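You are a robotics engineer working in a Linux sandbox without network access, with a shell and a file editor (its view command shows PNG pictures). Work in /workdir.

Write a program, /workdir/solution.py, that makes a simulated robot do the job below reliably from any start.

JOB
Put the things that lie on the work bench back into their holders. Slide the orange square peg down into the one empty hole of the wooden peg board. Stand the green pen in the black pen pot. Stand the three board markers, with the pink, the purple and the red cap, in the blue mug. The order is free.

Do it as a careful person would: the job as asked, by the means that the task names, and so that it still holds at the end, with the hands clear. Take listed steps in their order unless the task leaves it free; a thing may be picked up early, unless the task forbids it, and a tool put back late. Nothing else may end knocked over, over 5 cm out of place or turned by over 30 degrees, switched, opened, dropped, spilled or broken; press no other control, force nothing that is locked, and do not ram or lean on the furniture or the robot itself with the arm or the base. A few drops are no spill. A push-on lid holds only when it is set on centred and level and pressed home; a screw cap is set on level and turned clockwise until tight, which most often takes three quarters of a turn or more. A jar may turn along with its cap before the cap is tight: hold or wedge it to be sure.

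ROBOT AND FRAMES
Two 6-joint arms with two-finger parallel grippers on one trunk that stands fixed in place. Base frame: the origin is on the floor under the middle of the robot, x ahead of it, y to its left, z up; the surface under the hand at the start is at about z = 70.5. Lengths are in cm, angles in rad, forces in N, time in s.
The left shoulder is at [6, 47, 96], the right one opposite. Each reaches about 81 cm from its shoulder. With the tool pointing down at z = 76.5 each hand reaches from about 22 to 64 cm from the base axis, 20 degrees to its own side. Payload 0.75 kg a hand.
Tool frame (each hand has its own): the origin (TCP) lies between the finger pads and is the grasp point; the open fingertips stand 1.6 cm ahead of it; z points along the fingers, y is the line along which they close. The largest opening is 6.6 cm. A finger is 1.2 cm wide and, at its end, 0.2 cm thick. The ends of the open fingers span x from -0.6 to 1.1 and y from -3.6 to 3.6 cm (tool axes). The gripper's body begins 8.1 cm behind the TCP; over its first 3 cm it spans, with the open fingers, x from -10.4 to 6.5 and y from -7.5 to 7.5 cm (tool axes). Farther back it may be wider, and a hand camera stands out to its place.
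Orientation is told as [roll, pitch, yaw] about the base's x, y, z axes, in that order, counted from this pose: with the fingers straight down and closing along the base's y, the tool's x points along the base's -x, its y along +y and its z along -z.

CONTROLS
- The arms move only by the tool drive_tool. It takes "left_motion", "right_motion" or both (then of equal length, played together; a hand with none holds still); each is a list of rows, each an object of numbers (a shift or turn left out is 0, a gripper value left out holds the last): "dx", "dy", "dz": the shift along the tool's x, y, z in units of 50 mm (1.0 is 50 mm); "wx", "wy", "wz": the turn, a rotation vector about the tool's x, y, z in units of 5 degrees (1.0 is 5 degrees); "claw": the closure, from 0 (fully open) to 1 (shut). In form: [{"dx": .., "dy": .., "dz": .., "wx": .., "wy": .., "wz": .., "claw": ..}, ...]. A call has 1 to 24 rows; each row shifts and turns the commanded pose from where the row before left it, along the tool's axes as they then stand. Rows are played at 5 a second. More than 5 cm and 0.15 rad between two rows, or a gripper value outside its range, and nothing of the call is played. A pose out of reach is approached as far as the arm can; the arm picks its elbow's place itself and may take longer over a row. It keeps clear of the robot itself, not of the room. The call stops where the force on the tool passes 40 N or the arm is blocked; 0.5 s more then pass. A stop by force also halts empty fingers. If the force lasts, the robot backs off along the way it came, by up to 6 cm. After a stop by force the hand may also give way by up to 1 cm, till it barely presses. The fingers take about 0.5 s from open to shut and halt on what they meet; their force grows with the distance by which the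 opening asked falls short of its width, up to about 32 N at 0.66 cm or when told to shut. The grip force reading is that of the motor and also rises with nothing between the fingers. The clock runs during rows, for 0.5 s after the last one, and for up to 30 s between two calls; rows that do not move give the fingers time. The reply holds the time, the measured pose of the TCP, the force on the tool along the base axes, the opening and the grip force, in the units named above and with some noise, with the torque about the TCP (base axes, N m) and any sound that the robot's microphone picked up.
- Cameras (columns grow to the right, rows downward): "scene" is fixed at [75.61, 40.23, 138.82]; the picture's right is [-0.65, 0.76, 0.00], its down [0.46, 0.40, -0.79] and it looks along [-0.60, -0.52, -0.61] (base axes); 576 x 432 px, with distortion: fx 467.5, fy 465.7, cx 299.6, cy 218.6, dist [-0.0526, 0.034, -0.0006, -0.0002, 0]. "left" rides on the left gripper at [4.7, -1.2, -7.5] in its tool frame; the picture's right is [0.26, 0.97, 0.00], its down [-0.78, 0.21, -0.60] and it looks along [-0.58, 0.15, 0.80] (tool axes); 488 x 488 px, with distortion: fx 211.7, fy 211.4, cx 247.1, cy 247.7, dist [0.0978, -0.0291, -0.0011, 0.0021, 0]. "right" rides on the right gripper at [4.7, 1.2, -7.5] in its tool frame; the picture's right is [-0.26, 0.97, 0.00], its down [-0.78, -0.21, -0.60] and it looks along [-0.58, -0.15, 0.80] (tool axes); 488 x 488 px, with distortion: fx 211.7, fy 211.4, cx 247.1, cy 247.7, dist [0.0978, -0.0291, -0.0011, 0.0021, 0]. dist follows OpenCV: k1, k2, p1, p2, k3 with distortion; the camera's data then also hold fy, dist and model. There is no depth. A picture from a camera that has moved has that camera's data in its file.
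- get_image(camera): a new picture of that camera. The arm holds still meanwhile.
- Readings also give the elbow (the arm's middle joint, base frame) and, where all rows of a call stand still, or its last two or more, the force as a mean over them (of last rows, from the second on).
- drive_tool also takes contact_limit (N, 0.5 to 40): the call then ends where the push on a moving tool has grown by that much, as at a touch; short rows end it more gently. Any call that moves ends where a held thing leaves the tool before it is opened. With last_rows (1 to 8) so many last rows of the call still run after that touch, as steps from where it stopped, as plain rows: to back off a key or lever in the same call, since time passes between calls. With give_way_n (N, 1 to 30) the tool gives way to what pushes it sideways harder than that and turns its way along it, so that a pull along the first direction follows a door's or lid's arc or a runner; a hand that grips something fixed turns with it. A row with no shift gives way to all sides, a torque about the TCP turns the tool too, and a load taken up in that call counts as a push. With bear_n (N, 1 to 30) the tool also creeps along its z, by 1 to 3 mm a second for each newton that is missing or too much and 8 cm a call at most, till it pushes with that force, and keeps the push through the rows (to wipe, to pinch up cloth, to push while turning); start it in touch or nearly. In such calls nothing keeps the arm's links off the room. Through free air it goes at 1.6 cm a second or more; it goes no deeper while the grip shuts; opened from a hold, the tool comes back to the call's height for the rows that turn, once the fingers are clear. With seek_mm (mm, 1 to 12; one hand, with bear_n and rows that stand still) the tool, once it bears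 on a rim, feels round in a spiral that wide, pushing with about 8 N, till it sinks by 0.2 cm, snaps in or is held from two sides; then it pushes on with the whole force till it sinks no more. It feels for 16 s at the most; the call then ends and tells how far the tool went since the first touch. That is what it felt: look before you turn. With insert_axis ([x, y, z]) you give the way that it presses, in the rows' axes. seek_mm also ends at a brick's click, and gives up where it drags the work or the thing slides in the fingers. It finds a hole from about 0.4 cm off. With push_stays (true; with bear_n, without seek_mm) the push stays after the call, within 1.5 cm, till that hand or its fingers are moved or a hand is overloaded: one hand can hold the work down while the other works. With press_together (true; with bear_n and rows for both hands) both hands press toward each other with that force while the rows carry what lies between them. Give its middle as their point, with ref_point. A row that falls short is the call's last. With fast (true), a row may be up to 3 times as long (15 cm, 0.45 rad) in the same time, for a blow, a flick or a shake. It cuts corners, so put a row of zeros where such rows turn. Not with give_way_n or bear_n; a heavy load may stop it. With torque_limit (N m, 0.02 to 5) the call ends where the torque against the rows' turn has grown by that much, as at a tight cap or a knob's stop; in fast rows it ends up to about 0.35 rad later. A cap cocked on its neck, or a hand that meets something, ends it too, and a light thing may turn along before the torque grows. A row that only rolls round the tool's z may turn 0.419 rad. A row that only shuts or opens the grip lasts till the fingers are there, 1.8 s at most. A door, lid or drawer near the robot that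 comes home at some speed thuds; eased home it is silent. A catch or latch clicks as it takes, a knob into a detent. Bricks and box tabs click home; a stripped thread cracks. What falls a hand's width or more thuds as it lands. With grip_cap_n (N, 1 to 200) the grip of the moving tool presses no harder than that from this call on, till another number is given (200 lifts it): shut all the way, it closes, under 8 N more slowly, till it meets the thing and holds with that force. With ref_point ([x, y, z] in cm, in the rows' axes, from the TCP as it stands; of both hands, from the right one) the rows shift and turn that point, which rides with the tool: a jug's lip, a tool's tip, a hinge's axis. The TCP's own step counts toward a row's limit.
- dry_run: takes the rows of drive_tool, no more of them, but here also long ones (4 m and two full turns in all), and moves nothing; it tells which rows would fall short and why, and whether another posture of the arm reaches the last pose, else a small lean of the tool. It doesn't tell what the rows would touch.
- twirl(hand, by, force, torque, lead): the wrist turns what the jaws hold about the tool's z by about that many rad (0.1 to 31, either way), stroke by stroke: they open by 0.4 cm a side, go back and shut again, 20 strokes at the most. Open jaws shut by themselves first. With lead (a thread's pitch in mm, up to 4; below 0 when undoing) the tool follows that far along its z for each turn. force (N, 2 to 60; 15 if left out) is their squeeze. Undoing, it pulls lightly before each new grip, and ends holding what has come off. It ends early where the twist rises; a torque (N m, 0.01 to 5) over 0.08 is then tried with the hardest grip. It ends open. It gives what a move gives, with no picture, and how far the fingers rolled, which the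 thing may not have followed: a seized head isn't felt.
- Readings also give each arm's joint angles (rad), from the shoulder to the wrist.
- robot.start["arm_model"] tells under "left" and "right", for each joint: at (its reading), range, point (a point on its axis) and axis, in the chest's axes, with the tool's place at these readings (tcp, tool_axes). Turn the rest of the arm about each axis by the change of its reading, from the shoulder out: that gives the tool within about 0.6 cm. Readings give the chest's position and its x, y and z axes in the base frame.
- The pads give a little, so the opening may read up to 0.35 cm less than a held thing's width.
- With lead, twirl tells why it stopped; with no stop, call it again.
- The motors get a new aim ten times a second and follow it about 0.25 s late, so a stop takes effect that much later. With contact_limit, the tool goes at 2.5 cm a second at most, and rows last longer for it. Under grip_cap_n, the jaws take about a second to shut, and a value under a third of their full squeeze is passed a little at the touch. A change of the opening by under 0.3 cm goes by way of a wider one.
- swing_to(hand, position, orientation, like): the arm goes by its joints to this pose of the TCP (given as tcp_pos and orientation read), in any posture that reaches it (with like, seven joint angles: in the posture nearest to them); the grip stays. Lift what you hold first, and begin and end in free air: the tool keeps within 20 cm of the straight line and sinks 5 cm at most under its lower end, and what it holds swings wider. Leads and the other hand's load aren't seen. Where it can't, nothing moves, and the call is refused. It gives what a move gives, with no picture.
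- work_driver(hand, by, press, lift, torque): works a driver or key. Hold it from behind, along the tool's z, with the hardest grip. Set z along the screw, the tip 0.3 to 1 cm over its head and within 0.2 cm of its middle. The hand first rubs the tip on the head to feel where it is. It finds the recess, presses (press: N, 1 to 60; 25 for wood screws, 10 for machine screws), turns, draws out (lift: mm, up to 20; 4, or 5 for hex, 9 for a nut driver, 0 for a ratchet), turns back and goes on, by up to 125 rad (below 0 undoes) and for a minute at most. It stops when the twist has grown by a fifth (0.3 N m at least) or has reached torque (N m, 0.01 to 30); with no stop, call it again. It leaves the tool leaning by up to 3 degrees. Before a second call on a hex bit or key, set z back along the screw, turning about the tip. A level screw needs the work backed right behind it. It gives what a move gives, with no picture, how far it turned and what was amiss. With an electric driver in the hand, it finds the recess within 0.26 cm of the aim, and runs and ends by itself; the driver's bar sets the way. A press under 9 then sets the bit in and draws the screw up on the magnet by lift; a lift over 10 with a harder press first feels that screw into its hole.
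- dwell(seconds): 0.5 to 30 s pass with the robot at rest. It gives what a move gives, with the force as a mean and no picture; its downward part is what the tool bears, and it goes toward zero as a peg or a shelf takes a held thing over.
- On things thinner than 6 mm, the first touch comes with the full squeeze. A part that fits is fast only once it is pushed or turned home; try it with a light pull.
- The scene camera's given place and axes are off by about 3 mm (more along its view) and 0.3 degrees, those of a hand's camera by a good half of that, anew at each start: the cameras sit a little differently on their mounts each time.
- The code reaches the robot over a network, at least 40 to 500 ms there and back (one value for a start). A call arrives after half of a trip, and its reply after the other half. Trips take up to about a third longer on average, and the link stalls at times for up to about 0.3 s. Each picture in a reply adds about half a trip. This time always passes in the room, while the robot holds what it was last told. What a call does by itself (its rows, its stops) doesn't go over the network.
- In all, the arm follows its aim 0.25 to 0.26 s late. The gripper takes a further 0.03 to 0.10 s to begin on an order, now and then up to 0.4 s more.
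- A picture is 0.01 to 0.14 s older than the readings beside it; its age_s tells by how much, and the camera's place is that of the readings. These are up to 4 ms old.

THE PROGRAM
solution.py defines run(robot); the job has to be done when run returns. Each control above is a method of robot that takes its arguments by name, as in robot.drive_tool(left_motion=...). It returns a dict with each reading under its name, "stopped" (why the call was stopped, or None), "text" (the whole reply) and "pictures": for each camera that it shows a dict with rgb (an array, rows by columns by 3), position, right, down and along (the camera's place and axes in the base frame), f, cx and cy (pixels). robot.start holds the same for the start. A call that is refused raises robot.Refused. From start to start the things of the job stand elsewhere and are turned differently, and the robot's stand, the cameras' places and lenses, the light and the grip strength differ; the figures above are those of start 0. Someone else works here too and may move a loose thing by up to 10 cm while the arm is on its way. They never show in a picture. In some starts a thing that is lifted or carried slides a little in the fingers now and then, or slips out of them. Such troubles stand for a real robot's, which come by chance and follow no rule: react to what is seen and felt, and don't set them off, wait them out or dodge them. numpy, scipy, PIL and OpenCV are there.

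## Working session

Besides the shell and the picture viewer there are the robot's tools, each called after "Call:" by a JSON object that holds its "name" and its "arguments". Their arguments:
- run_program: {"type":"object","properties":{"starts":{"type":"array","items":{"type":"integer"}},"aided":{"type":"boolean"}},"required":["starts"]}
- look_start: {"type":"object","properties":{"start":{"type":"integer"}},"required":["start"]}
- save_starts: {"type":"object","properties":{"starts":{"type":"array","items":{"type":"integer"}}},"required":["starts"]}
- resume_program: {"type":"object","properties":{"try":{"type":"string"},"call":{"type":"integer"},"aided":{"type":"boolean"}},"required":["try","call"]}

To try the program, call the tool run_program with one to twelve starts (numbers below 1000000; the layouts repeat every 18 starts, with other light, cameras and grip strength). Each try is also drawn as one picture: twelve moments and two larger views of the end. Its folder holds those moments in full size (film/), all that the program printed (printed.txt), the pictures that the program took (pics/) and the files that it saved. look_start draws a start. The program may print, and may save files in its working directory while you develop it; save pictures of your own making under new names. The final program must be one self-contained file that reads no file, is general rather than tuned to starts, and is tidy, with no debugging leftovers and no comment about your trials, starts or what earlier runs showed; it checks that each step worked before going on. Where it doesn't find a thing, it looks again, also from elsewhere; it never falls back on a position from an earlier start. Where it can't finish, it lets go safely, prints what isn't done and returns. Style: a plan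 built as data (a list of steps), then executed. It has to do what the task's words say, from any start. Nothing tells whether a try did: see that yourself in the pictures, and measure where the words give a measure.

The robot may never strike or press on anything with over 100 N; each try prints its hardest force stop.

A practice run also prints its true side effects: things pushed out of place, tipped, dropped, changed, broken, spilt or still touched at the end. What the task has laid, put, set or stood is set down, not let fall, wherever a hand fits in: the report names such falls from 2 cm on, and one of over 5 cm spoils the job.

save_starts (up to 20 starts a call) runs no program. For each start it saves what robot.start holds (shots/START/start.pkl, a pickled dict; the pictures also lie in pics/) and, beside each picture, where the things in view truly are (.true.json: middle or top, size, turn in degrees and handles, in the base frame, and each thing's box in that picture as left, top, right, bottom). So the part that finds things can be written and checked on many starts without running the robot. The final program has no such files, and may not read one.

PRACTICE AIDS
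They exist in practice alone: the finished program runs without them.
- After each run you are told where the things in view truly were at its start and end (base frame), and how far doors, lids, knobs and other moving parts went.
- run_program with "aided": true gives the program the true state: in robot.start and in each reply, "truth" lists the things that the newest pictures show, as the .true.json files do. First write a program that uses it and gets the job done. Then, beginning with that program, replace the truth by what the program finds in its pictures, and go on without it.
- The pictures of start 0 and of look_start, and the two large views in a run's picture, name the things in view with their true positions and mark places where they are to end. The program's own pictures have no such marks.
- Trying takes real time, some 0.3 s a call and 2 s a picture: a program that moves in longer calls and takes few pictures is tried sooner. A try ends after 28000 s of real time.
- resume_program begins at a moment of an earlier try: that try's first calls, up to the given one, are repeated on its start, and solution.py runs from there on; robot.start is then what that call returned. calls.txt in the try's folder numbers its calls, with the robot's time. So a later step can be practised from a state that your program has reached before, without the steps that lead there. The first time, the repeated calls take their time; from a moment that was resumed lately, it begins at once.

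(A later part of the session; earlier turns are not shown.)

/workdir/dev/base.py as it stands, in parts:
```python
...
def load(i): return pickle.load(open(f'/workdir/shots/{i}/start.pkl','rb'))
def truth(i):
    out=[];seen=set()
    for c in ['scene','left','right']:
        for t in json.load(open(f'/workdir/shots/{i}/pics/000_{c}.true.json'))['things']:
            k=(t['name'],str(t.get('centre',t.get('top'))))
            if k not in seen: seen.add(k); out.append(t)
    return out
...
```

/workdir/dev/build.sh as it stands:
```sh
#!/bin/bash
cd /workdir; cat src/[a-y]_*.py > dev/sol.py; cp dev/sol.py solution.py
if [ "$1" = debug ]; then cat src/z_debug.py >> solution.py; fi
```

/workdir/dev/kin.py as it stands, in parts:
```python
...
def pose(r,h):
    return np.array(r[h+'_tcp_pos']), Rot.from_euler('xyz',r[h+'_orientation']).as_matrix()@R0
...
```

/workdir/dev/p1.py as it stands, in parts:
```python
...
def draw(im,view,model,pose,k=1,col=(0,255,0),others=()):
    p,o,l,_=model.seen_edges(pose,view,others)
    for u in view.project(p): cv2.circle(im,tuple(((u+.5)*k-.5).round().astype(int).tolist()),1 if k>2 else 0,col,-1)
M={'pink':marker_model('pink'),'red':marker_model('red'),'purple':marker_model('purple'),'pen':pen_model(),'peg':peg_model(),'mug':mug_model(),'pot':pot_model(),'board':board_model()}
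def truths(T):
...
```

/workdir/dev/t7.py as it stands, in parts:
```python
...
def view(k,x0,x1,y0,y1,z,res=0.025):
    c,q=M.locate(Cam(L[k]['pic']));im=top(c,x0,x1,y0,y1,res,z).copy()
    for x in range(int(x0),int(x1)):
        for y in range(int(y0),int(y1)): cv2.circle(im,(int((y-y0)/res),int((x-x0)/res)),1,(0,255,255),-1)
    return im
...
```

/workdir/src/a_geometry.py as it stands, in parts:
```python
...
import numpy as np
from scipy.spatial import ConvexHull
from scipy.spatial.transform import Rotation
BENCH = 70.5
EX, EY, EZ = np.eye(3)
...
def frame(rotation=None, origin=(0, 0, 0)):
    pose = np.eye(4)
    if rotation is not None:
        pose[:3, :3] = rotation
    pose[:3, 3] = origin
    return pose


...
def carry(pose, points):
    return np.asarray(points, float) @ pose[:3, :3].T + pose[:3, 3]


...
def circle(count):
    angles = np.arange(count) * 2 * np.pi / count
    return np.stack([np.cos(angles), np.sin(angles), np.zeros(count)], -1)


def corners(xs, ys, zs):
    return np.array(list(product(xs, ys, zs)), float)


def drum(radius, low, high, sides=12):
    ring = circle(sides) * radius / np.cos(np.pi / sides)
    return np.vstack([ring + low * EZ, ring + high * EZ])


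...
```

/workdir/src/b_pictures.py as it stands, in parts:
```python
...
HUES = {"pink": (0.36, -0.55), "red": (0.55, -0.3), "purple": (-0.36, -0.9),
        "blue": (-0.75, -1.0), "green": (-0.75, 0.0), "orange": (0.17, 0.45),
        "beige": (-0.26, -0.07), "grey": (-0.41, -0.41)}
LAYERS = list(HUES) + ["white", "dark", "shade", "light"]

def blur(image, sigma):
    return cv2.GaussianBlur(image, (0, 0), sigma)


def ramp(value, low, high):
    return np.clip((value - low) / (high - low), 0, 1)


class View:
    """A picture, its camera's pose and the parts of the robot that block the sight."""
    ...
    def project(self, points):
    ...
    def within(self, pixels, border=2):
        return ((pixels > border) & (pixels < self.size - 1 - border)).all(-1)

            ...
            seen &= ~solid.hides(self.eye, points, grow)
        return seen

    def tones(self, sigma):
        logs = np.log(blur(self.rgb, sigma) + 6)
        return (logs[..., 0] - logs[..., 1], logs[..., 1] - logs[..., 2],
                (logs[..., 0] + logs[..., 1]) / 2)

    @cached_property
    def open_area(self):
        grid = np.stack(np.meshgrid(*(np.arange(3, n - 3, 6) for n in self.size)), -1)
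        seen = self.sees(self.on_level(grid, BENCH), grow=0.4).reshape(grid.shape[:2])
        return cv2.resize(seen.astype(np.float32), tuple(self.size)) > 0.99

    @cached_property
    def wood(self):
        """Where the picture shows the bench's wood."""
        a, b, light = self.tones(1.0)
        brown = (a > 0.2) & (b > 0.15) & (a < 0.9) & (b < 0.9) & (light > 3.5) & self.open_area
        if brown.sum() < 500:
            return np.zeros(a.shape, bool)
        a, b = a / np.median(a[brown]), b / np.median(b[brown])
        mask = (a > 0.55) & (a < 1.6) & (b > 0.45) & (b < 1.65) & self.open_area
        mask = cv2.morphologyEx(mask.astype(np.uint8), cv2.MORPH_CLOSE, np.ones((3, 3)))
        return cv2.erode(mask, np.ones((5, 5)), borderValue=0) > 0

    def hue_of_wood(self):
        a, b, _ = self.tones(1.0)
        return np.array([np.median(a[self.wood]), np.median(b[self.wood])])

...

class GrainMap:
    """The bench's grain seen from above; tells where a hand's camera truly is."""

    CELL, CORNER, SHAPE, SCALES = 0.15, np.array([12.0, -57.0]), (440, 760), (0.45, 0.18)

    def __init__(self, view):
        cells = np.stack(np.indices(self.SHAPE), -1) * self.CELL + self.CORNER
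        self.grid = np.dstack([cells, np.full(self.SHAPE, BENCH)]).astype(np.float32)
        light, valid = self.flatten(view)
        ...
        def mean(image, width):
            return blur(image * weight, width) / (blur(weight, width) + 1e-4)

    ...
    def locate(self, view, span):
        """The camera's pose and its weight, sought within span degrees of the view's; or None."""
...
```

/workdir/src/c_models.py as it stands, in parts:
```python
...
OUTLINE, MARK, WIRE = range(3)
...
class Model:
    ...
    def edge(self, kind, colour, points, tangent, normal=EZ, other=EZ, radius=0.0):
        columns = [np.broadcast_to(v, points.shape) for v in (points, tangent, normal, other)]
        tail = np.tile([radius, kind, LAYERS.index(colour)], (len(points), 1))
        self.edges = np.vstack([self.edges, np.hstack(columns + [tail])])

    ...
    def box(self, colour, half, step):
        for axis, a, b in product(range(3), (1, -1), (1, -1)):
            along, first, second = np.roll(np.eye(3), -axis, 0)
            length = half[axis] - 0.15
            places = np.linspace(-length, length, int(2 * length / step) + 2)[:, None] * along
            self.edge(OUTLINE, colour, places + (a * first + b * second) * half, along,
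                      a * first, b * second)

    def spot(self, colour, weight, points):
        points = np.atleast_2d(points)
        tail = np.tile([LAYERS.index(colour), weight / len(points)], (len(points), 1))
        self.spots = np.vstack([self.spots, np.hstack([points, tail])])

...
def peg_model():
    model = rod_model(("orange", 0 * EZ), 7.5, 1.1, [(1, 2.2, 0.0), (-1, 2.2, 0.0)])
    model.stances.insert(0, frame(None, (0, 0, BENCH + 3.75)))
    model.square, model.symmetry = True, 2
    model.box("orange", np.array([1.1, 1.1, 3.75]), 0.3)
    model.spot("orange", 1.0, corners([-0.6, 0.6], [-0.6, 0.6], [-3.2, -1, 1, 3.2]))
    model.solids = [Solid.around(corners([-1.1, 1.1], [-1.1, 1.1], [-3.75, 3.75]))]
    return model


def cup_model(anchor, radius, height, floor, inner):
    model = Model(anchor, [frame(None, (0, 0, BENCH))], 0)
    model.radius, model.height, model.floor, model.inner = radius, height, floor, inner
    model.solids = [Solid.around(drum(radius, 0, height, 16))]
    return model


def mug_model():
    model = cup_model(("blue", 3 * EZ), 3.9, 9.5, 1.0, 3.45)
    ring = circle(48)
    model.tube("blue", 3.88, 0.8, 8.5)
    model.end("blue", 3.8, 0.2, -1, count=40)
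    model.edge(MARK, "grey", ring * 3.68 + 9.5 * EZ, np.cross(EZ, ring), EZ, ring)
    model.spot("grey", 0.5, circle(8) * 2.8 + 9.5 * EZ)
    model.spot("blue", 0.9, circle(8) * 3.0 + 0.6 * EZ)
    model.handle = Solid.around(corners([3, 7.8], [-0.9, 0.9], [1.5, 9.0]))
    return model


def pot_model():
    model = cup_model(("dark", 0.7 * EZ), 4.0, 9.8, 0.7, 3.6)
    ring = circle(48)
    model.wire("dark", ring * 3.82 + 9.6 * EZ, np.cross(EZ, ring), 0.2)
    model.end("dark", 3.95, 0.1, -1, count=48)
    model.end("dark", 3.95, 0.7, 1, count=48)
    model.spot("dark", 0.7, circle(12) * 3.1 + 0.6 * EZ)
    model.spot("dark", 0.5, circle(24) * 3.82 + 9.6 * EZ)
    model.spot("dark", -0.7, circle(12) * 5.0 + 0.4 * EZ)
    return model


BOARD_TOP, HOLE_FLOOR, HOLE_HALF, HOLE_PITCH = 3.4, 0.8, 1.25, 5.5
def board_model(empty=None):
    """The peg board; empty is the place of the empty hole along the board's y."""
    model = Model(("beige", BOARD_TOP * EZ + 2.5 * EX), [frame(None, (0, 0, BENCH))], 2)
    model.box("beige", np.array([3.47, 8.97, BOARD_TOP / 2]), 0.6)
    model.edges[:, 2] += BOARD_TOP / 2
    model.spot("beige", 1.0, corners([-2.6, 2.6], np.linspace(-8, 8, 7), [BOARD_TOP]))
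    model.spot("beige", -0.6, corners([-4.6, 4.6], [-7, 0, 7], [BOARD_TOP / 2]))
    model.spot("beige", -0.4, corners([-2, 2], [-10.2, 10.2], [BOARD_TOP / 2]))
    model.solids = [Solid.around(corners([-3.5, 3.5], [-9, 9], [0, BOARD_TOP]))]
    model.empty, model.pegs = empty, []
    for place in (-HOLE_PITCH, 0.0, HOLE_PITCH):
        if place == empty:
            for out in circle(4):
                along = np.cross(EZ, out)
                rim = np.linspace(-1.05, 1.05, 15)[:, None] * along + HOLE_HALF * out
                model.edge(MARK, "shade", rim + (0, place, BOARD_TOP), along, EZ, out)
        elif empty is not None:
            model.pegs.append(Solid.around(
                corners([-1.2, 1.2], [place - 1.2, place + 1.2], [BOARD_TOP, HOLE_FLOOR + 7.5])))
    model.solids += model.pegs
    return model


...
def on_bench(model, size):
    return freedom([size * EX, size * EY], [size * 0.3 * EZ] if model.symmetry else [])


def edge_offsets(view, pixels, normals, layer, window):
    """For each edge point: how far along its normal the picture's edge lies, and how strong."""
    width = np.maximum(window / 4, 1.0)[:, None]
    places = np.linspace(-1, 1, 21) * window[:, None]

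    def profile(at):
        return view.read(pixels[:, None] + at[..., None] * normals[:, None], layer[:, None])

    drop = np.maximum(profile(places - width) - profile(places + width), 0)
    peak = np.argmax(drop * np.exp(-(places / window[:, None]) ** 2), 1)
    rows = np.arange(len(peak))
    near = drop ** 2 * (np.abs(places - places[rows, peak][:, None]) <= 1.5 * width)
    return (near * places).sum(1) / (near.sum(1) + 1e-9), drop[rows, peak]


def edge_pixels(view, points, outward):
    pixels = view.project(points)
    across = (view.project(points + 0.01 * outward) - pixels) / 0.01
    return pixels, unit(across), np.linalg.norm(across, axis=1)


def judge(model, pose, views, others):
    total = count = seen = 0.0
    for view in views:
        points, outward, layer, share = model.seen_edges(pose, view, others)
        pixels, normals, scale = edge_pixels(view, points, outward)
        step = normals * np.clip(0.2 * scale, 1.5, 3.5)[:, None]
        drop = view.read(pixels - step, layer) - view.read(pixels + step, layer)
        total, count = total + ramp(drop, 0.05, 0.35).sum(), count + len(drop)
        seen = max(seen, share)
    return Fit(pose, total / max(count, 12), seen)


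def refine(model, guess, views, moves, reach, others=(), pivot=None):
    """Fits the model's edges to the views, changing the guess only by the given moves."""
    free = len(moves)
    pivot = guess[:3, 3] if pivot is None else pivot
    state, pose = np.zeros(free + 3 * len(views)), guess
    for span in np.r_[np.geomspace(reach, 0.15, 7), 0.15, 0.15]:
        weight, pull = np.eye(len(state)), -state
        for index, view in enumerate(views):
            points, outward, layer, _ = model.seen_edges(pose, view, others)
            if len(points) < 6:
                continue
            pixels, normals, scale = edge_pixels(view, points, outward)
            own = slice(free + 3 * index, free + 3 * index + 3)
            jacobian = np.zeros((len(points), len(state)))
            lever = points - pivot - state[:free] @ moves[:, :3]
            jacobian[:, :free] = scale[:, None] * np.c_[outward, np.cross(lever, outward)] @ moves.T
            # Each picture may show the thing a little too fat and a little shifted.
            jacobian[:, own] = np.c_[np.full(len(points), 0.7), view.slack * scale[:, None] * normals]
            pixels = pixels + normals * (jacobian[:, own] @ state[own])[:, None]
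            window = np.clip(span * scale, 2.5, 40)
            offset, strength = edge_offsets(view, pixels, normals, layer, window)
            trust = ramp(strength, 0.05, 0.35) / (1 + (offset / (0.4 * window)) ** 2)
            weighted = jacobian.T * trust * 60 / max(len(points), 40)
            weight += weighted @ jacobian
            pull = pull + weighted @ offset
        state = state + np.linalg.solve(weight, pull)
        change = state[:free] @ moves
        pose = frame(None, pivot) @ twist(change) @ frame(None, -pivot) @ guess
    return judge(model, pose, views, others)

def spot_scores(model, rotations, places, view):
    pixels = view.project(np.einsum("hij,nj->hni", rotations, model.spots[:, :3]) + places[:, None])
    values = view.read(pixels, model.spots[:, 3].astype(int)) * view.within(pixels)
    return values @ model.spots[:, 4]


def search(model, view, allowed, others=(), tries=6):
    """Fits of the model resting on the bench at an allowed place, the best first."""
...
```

View /workdir/dev/a.png

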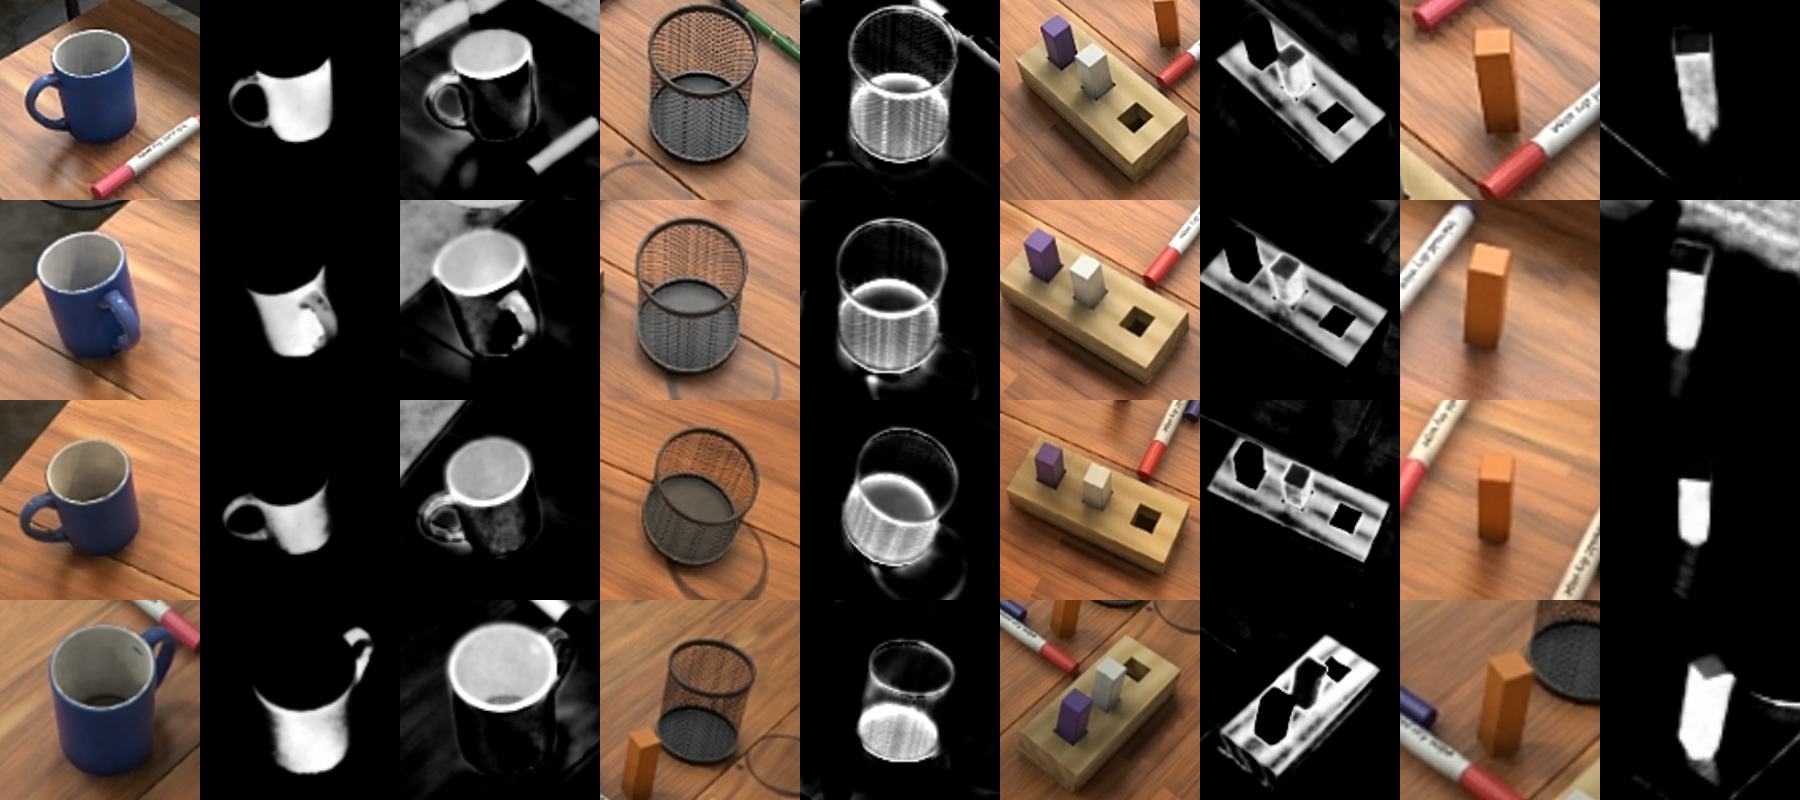

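```bash
cd /workdir; python3 - <<'E'
import re
s=open('src/b_pictures.py').read()
a=s.index('    @cached_property\n    def layers'); b=s.index('class GrainMap')
s=s[:a]+'''    def of_wood_nearby(self, image):
        """The value that the image has on the wood around each pixel."""
        weight = self.wood.astype(np.float32)
        usual = np.median(image[self.wood] if self.wood.any() else image)
        total, weight = (cv2.resize(v, None, fx=1 / 8, fy=1 / 8, interpolation=cv2.INTER_AREA)
                         for v in (image * weight, weight))
        wide = (blur(total, 4) + 0.02 * usual) / (blur(weight, 4) + 0.02)
        filled = (total + 0.1 * wide) / (weight + 0.1)
        return cv2.resize(blur(median_filter(filled, 11), 1), tuple(self.size))

    @cached_property
    def layers(self):
        """For each name in LAYERS, how much each pixel looks like it."""
        a, b, light = self.tones(0.6)
        hue = self.hue_of_wood() if self.wood_hue is None else self.wood_hue
        a, b = a - np.float32(hue[0]), b - np.float32(hue[1])
        glare_a, glare_b = (np.clip(self.of_wood_nearby(v), -0.2, 0.2) for v in (a, b))
        light = light - self.of_wood_nearby(light)
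        x, y = a - glare_a, b - glare_b
        found = {}
        for name, (p, q) in HUES.items():
            if name not in ("orange", "beige"):
                p, q = p - glare_a, q - glare_b
            norm = np.hypot(p, q)
            along, across = (x * p + y * q) / norm ** 2, (x * q - y * p) / norm
            width = 0.08 + 0.15 * norm * np.clip(along, 0, 2)
            found[name] = ramp(along, 0.15, 0.85) * np.exp(-(across / width) ** 4)
            if name in ("grey", "beige"):
                found[name] *= ramp(along, 1.8, 1.4)
        for name in ("purple", "blue"):
            found[name] *= ramp(b, -0.45, -0.7)
        found["pink"] *= ramp(a, -0.05, 0.12)
        found["beige"] *= ramp(light, -0.9, -0.4)
        found["white"] = found["grey"] * ramp(light, -0.7, -0.1)
        found["dark"] = (ramp(light, -0.05, -0.65) * ramp(x + y, 0.05, -0.25)
                         * ramp(np.maximum(-a - b, 2.5 * np.abs(a - b)), 1.3, 1.0))
        found["shade"] = ramp(light, 0.3, -0.5)
        return np.stack([found[name] for name in LAYERS]).astype(np.float32)

    def read(self, pixels, layer=None):
        """The values of layers, or else the colours, at a table of pixels."""
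        pixels = np.clip(pixels, 0, self.size - 1).astype(np.float32)
        if layer is None:
            return cv2.remap(self.rgb, pixels, None, cv2.INTER_LINEAR)
        pixels[..., 1] += layer * self.size[1]
        return cv2.remap(self.layers.reshape(-1, self.size[0]), pixels, None, cv2.INTER_LINEAR)


'''+s[b:]
s=s.replace('["white", "dark", "shade", "light"]','["white", "dark", "shade"]')
s=s.replace('(a > 0.55) & (a < 1.6) & (b > 0.45)','(a > 0.5) & (a < 1.6) & (b > 0.35)')
open('src/b_pictures.py','w').write(s)
s=open('src/a_geometry.py').read()
s=s.replace('from scipy.spatial import ConvexHull','from scipy.ndimage import maximum_filter1d, median_filter, minimum_filter1d\nfrom scipy.spatial import ConvexHull')
open('src/a_geometry.py','w').write(s)
s=open('src/c_models.py').read()
a=s.index('def edge_offsets'); b=s.index('def edge_pixels')
s=s[:a]+'''def edge_profiles(view, pixels, normals, layer, window):
    """Places along each edge point's normal; how sharply the picture changes there, and how
    well the change fits the edge's colour."""
    step = max(0.5, window / 12)
    half, wide = int(np.ceil(window / step)), 5
    places = np.arange(-half - wide, half + wide + 1) * step
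    line = pixels[:, None] + places[:, None] * normals[:, None]
    colours, values = view.read(line), view.read(line, layer[:, None])
    inner, outer = colours[:, wide - 2:-wide - 2], colours[:, wide + 2:2 - wide]
    change = np.linalg.norm(inner - outer, axis=-1) / ((inner + outer).mean(-1) / 2 + 60)
    inside = maximum_filter1d(values, wide, 1)[:, 2:2 * half + 3]
    outside = minimum_filter1d(values, wide, 1)[:, -2 * half - 3:-2]
    return places[wide:-wide], change, ramp(inside - outside, 0.05, 0.5)


def edge_offsets(view, pixels, normals, layer, window):
    """For each edge point: how far along its normal the picture's edge lies, and how sure."""
    places, change, fitting = edge_profiles(view, pixels, normals, layer, window)
    response = change * (0.08 + fitting)
    peak = np.argmax(response * np.exp(-(places / window) ** 2), 1)
    rows = np.arange(len(peak))
    near = np.abs(np.arange(len(places)) - peak[:, None]) <= 3
    near = near * np.maximum(response - 0.6 * response[rows, peak][:, None], 0)
    trust = ramp(change[rows, peak], 0.04, 0.2) * (0.2 + 0.8 * fitting[rows, peak])
    return near @ places / (near.sum(1) + 1e-9), trust


'''+s[b:]
s=s.replace('''        pixels, normals, scale = edge_pixels(view, points, outward)
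        step = normals * np.clip(0.2 * scale, 1.5, 3.5)[:, None]
        drop = view.read(pixels - step, layer) - view.read(pixels + step, layer)
        total, count = total + ramp(drop, 0.05, 0.35).sum(), count + len(drop)
''','''        if len(points) < 6:
            continue
        pixels, normals, scale = edge_pixels(view, points, outward)
        _, change, fitting = edge_profiles(view, pixels, normals, layer,
                                           np.clip(0.08 * np.median(scale), 0.5, 2))
        total += (ramp(change, 0.04, 0.16) * (0.25 + 0.75 * fitting)).max(1).sum()
        count += len(points)
''')
s=s.replace('window = np.clip(span * scale, 2.5, 40)','window = np.clip(span * np.median(scale), 2.5, 40)')
s=s.replace('offset, strength = edge_offsets','offset, trust = edge_offsets').replace('trust = ramp(strength, 0.05, 0.35) / (1','trust = trust / (1')
s=s.replace('np.full(len(points), 0.7)','np.full(len(points), 0.4)')
s=s.replace('''    model.box("beige", np.array([3.47, 8.97, BOARD_TOP / 2]), 0.6)
    model.edges[:, 2] += BOARD_TOP / 2
''','''    model.panel("beige", BOARD_TOP * EZ, np.array([3.45, 8.95, 0]), 0.6)
''')
s=s.replace('''            for out in circle(4):
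                along = np.cross(EZ, out)
                rim = np.linspace(-1.05, 1.05, 15)[:, None] * along + HOLE_HALF * out
                model.edge(MARK, "shade", rim + (0, place, BOARD_TOP), along, EZ, out)
''','''            model.panel("shade", (0, place, BOARD_TOP), HOLE_HALF * (EX + EY), 0.15)
''')
s=s.replace('''    def spot(self, colour''','''    def panel(self, colour, centre, half, step):
        for out in circle(4):
            along = np.cross(EZ, out)
            length = np.abs(along) @ half - 0.2
            places = np.linspace(-length, length, int(2 * length / step) + 2)[:, None] * along
            self.edge(MARK, colour, places + out * half + centre, along, EZ, out)

    def spot(self, colour''')
s=s.replace('[-4.6, 4.6], [-7, 0, 7], [BOARD_TOP / 2]','[-4.5, 4.5], [-7, 0, 7], [BOARD_TOP]').replace('[-10.2, 10.2], [BOARD_TOP / 2]','[-10, 10], [BOARD_TOP]')
s=s.replace('''    model.spot("grey", 0.5, circle(8) * 2.8 + 9.5 * EZ)
    model.spot("blue", 0.9, circle(8) * 3.0 + 0.6 * EZ)''','''    model.spot("grey", 0.7, circle(12) * 3.3 + 9.5 * EZ)
    model.spot("grey", -0.5, circle(12) * 4.5 + 9.5 * EZ)
    model.spot("blue", 0.7, circle(8) * 2.6 + 1.0 * EZ)''')
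s=s.replace('''corners([-0.6, 0.6], [-0.6, 0.6], [-3.2, -1, 1, 3.2]))''','''corners([-0.6, 0.6], [-0.6, 0.6], [-3.2, -1, 1, 2.6]))
    model.spot("orange", -0.6, corners([0], [0], [-6, 6]))''')
open('src/c_models.py','w').write(s)
E
dev/build.sh; cd dev; python3 p1.py
```

```text
0 [-1.   -1.05] 3.6s pink 0.99 e0.6 alt0.69 | red 0.99 e0.2 alt0.93 | purple 0.98 e0.2 | pen 0.95 e0.2 alt0.75 | peg 0.87 e0.2/4 alt0.84 | mug 0.96 e0.5 | pot 0.91 e0.3 | board 0.91 e0.5/0 alt0.65
1 [-0.08  0.59] 3.0s pink 0.98 e0.4 alt0.84 | red 0.96 e0.4 alt0.83 | purple 0.97 e0.2 alt0.71 | pen 0.98 e0.1 alt0.86 | peg 0.98 e0.2/-5 alt0.87 | mug 0.73 e0.2 | pot 0.86 e0.0 | board 0.95 e0.1/0 alt0.72
2 [ 0.08 -0.1 ] 3.4s pink 1.00 e0.2 | red 0.99 e0.2 alt0.91 | purple 0.99 e0.1 alt0.65 | pen 0.87 e0.3 alt0.73 | peg 0.90 e0.4/-0 alt0.67 | mug 0.61 e0.3 | pot NONE | board 0.97 e0.2/-0 alt0.60
3 [ 0.34 -0.85] 2.7s pink 0.91 e0.4 alt0.73 | red 0.95 e0.2 alt0.84 | purple 0.94 e0.1 alt0.51 | pen 0.97 e0.2 alt0.85 | peg 0.86 e0.1/4 alt0.76 | mug 0.69 e0.0 | pot NONE | board 0.90 e0.1/-0 alt0.64
4 [ 0.08 -1.22] 2.3s pink 0.92 e0.5 alt0.51 | red 0.98 e0.2 alt0.83 | purple 1.00 e0.3 alt0.65 | pen 0.89 e1.0 alt0.74 | peg 0.96 e0.5/1 alt0.52 | mug 0.97 e0.9 | pot 0.91 e0.4 | board 0.95 e0.3/-0 alt0.72
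5 [0.36 0.  ] 2.2s pink 0.95 e0.3 alt0.80 | red 0.96 e0.2 alt0.84 | purple 0.96 e0.1 alt0.65 | pen 0.98 e0.2 alt0.87 | peg 0.96 e0.1/5 alt0.75 | mug 0.69 e0.2 | pot 0.91 e0.2 | board 0.92 e0.0/-0 alt0.51
6 [-0.54 -0.94] 2.5s pink 0.97 e0.4 alt0.52 | red 0.99 e0.2 alt0.85 | purple 1.00 e0.2 alt0.68 | pen 0.97 e0.4 alt0.84 | peg 0.94 e0.3/-11 alt0.79 | mug 0.88 e0.2 | pot 0.90 e0.4 | board 0.95 e0.2/-0 alt0.70
7 [ 0.12 -0.11] 2.4s pink 0.99 e0.3 alt0.51 | red 0.98 e0.2 alt0.77 | purple 0.99 e0.1 alt0.70 | pen 0.96 e0.1 alt0.85 | peg 0.95 e0.3/-8 alt0.72 | mug NONE | pot 0.70 e0.1 | board 1.00 e0.1/0 alt0.63
8 [-0.22  0.03] 3.1s pink 0.97 e0.1 alt0.83 | red 0.97 e0.1 alt0.82 | purple 0.97 e0.1 alt0.67 | pen 0.97 e0.2 alt0.90 | peg 0.93 e0.2/4 alt0.59 | mug 0.75 e0.1 | pot 0.88 e0.4 | board 0.97 e0.3/-0 alt0.54
9 [-0.44 -0.73] 2.8s pink 0.96 e0.2 alt0.74 | red 0.99 e0.1 alt0.84 | purple 0.99 e0.1 alt0.66 | pen 0.90 e0.6 alt0.83 | peg 0.86 e0.2/6 alt0.71 | mug 0.68 e0.2 | pot 0.90 e0.3 | board 0.99 e0.0/0 alt0.55
10 [-0.05  0.06] 2.6s pink 0.91 e15.5 alt0.96 | red 0.97 e0.2 alt0.76 | purple 0.99 e0.0 alt0.69 | pen 0.98 e0.5 alt0.88 | peg 0.79 e0.0/3 alt0.64 | mug NONE | pot 0.76 e0.1 alt0.68 | board 1.00 e0.0/0 alt0.58
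11 [-0.94 -0.44] 3.1s pink 0.96 e0.6 alt0.80 | red 0.98 e0.2 alt0.87 | purple 0.98 e0.3 alt0.52 | pen 0.97 e0.1 alt0.84 | peg 0.88 e0.1/-7 alt0.84 | mug 0.82 e0.4 | pot 0.83 e0.3 | board 0.91 e0.2/-0 alt0.62
12 [0.38 0.17] 2.8s pink 0.99 e0.2 alt0.51 | red 1.00 e0.2 alt0.81 | purple 0.99 e0.0 alt0.72 | pen 0.96 e0.2 alt0.83 | peg 0.94 e0.1/-1 alt0.78 | mug NONE | pot 0.83 e0.0 | board 0.99 e0.1/0 alt0.64
13 [ 0.13 -0.33] 2.4s pink 0.97 e0.3 alt0.50 | red 0.97 e0.3 alt0.87 | purple 0.94 e0.1 alt0.60 | pen 0.97 e0.2 alt0.84 | peg 0.82 e0.2/5 alt0.69 | mug 0.69 e0.2 | pot 0.85 e0.0 | board 0.93 e0.1/0 alt0.86
14 [-0.33 -0.78] 2.0s pink 0.94 e0.6 alt0.51 | red 0.99 e0.3 alt0.85 | purple 0.99 e0.4 alt0.66 | pen 0.97 e0.6 alt0.88 | peg 0.92 e0.4/-8 alt0.70 | mug 0.89 e0.2 | pot 0.90 e0.3 | board 0.95 e0.1/-0 alt0.65
15 [-0.33 -0.59] 2.8s pink 0.99 e0.1 | red 0.88 e15.1 alt0.87 | purple 0.99 e0.1 alt0.71 | pen 0.97 e0.3 alt0.84 | peg 0.95 e0.4/1 alt0.91 | mug 0.89 e0.3 | pot 0.84 e0.3 | board 0.94 e0.3/0 alt0.66
16 [0.16 0.26] 2.4s pink 0.98 e0.4 alt0.51 | red 0.98 e0.2 alt0.88 | purple 0.96 e0.0 alt0.64 | pen 0.94 e0.4 alt0.87 | peg 0.90 e0.3/-1 alt0.67 | mug 0.74 e0.5 | pot 0.85 e0.3 | board 0.93 e0.0/-0 alt0.84
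17 [ 0.56 -0.29] 2.1s pink 0.95 e0.2 | red 0.97 e0.3 alt0.81 | purple 0.98 e0.1 alt0.67 | pen 0.97 e0.7 alt0.85 | peg 0.95 e0.2/-5 alt0.73 | mug 0.74 e0.4 | pot 0.90 e0.3 | board 0.99 e0.1/0 alt0.61
```

```bash
cd /workdir/dev; cat > p2.py <<'E'
from p1 import *
tiles=[]
for i,n,l in ((7,'mug','blue'),(10,'mug','blue'),(1,'mug','grey'),(2,'mug','grey'),(2,'pot','dark'),(3,'pot','dark')):
    s=load(i);v=View(s['pictures']['scene']);T=truths(truth(i))
    F=search(M['purple'],v,allowed);off=F[0].pose[:2,3]-T['purple'][0][:2]
    g=frame(None,np.r_[T[n][0][:2]+off,BENCH]);f=refine(M[n],g,[v],on_bench(M[n],2),1.0)
    print(i,n,f.support,f.pose[:3,3]-g[:3,3],spot_scores(M[n],f.pose[None,:3,:3],f.pose[None,:3,3],v))
    im=cv2.resize(s['pictures']['scene']['rgb'],None,fx=4,fy=4,interpolation=cv2.INTER_CUBIC);draw(im,v,M[n],f.pose,4)
    L=cv2.resize((v.layers[LAYERS.index(l)]*255).astype(np.uint8),None,fx=4,fy=4)
    u=(v.project(f.pose[:3,3]+[0,0,5])*4).astype(int)
    tiles.append(np.vstack([cv2.getRectSubPix(x,(300,340),tuple(u.tolist())) for x in (im,np.dstack([L]*3))]))
cv2.imwrite('a.png',np.hstack(tiles)[...,::-1])
E
python3 p2.py
```

```text
7 mug 0.630049 [-0.12  0.15  0.  ] [0.75]
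10 mug 0.68434423 [-0.09  0.01  0.  ] [0.63]
1 mug 0.73089564 [ 0.45 -0.04  0.  ] [0.78]
2 mug 0.6159512 [-0.26  0.07  0.  ] [0.86]
2 pot 0.76336086 [0.26 0.12 0.  ] [0.7]
3 pot 0.9047772 [0.14 0.12 0.  ] [0.71]
```

View /workdir/dev/a.png

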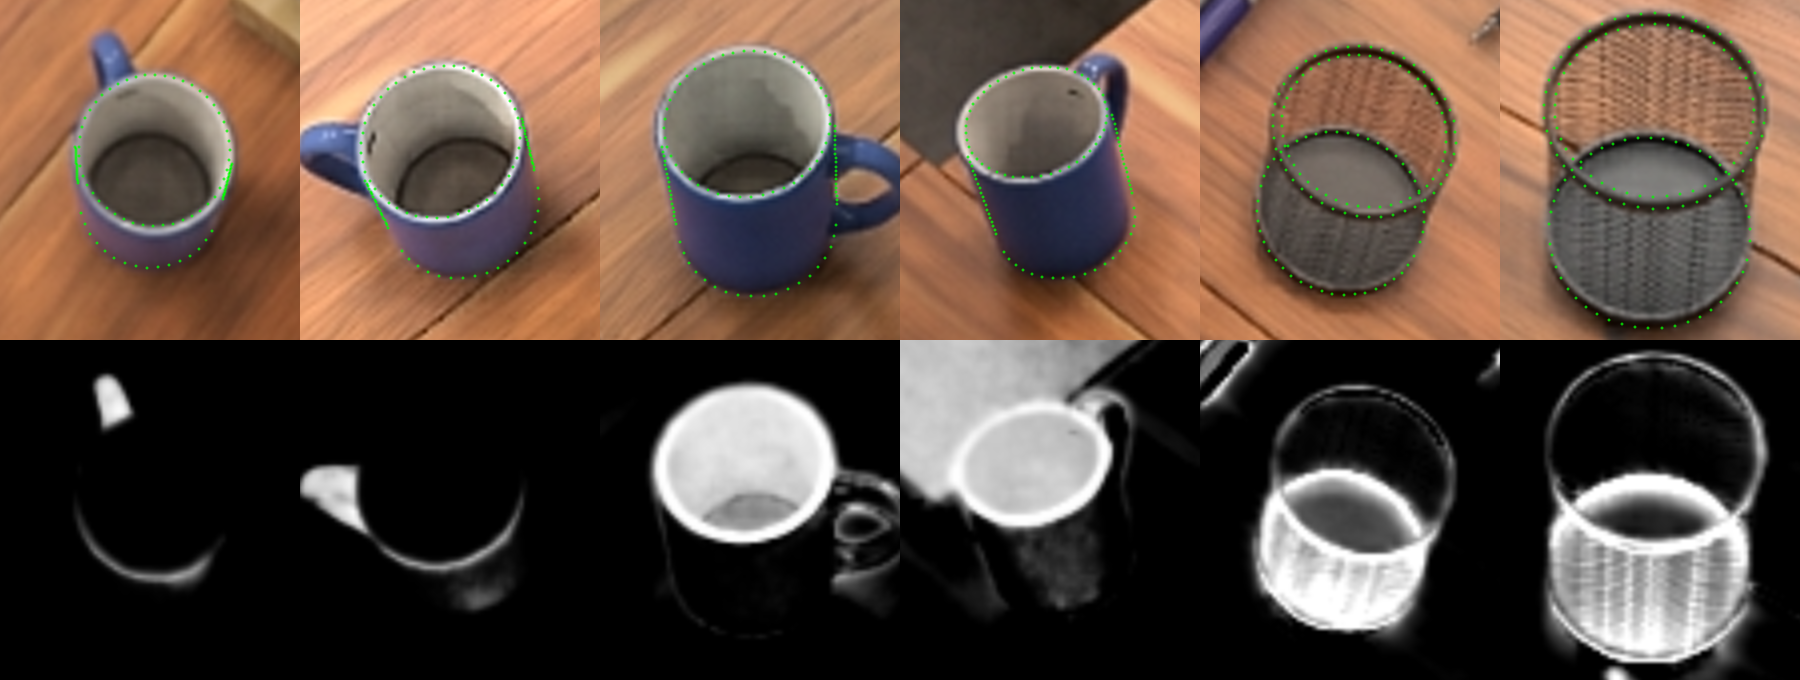

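```bash
cd /workdir; python3 - <<'E'
s=open('src/b_pictures.py').read()
s=s.replace('''        for name in ("purple", "blue"):
            found[name] *= ramp(b, -0.45, -0.7)
''','''        found["purple"] *= ramp(b, -0.45, -0.7)
        found["blue"] = ramp(b, -0.42, -0.65) * ramp(a, 0.1, -0.1)
''').replace('''
        "blue": (-0.75, -1.0), "green": (-0.75, 0.0), "orange": (0.17, 0.45),
        "beige": (-0.26, -0.07), "grey": (-0.41, -0.41)}''','''
        "green": (-0.75, 0.0), "orange": (0.17, 0.45), "beige": (-0.26, -0.07),
        "grey": (-0.41, -0.41)}''').replace('["white", "dark", "shade"]','["blue", "white", "dark", "shade"]')
open('src/b_pictures.py','w').write(s)
s=open('src/c_models.py').read()
s=s.replace('cup_model(("blue", 3 * EZ)','cup_model(("grey", 9.5 * EZ)').replace('cup_model(("dark", 0.7 * EZ)','cup_model(("grey", 0.7 * EZ)')
open('src/c_models.py','w').write(s)
E
dev/build.sh; cd dev; cat > p3.py <<'E'
from p1 import *
tiles=[]
for st in (3,7):
    D=pickle.load(open(f'../runs/003_start{st}/log.pkl','rb'));L=[e for e in D['log'] if e['tag']=='pic']
    v0=View(L[0]['pic']);G=GrainMap(v0);f=search(M['mug'],v0,allowed)[0];n=0
    for e in [dict(h='right',pic=D['start']['pictures']['right'])]+L[1:]:
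        if e['h']!='right': continue
        v=View(e['pic'])
        if not v.within(v.project(carry(f.pose,drum(4,0,9.5)))).all(): continue
        r=G.locate(v,8)
        if not r: continue
        v.pose=r[0];g=refine(M['mug'],f.pose,[v],on_bench(M['mug'],2),1.0)
        if g.support<0.6 or n>3: continue
        n+=1;print(st,g.support,g.pose[:3,3]-f.pose[:3,3])
        im=cv2.resize(e['pic']['rgb'],None,fx=4,fy=4,interpolation=cv2.INTER_CUBIC);draw(im,v,M['mug'],g.pose,4)
        u=(v.project(g.pose[:3,3]+[0,0,6])*4).astype(int);tiles.append(cv2.getRectSubPix(im,(450,450),tuple(u.tolist())))
tiles+=[tiles[0]*0]*8
cv2.imwrite('a.png',np.vstack([np.hstack(tiles[:4]),np.hstack(tiles[4:8])])[...,::-1])
E
python3 p3.py
```

```text
3 0.7571181 [ 0.17 -0.09  0.  ]
3 0.68588257 [-0.11  0.06  0.  ]
7 0.94982755 [ 0.39 -0.37  0.  ]
7 0.81796867 [ 0.28 -0.23  0.  ]
7 0.6421316 [ 0.21 -0.28  0.  ]
7 0.9678914 [ 0.27 -0.3   0.  ]
```

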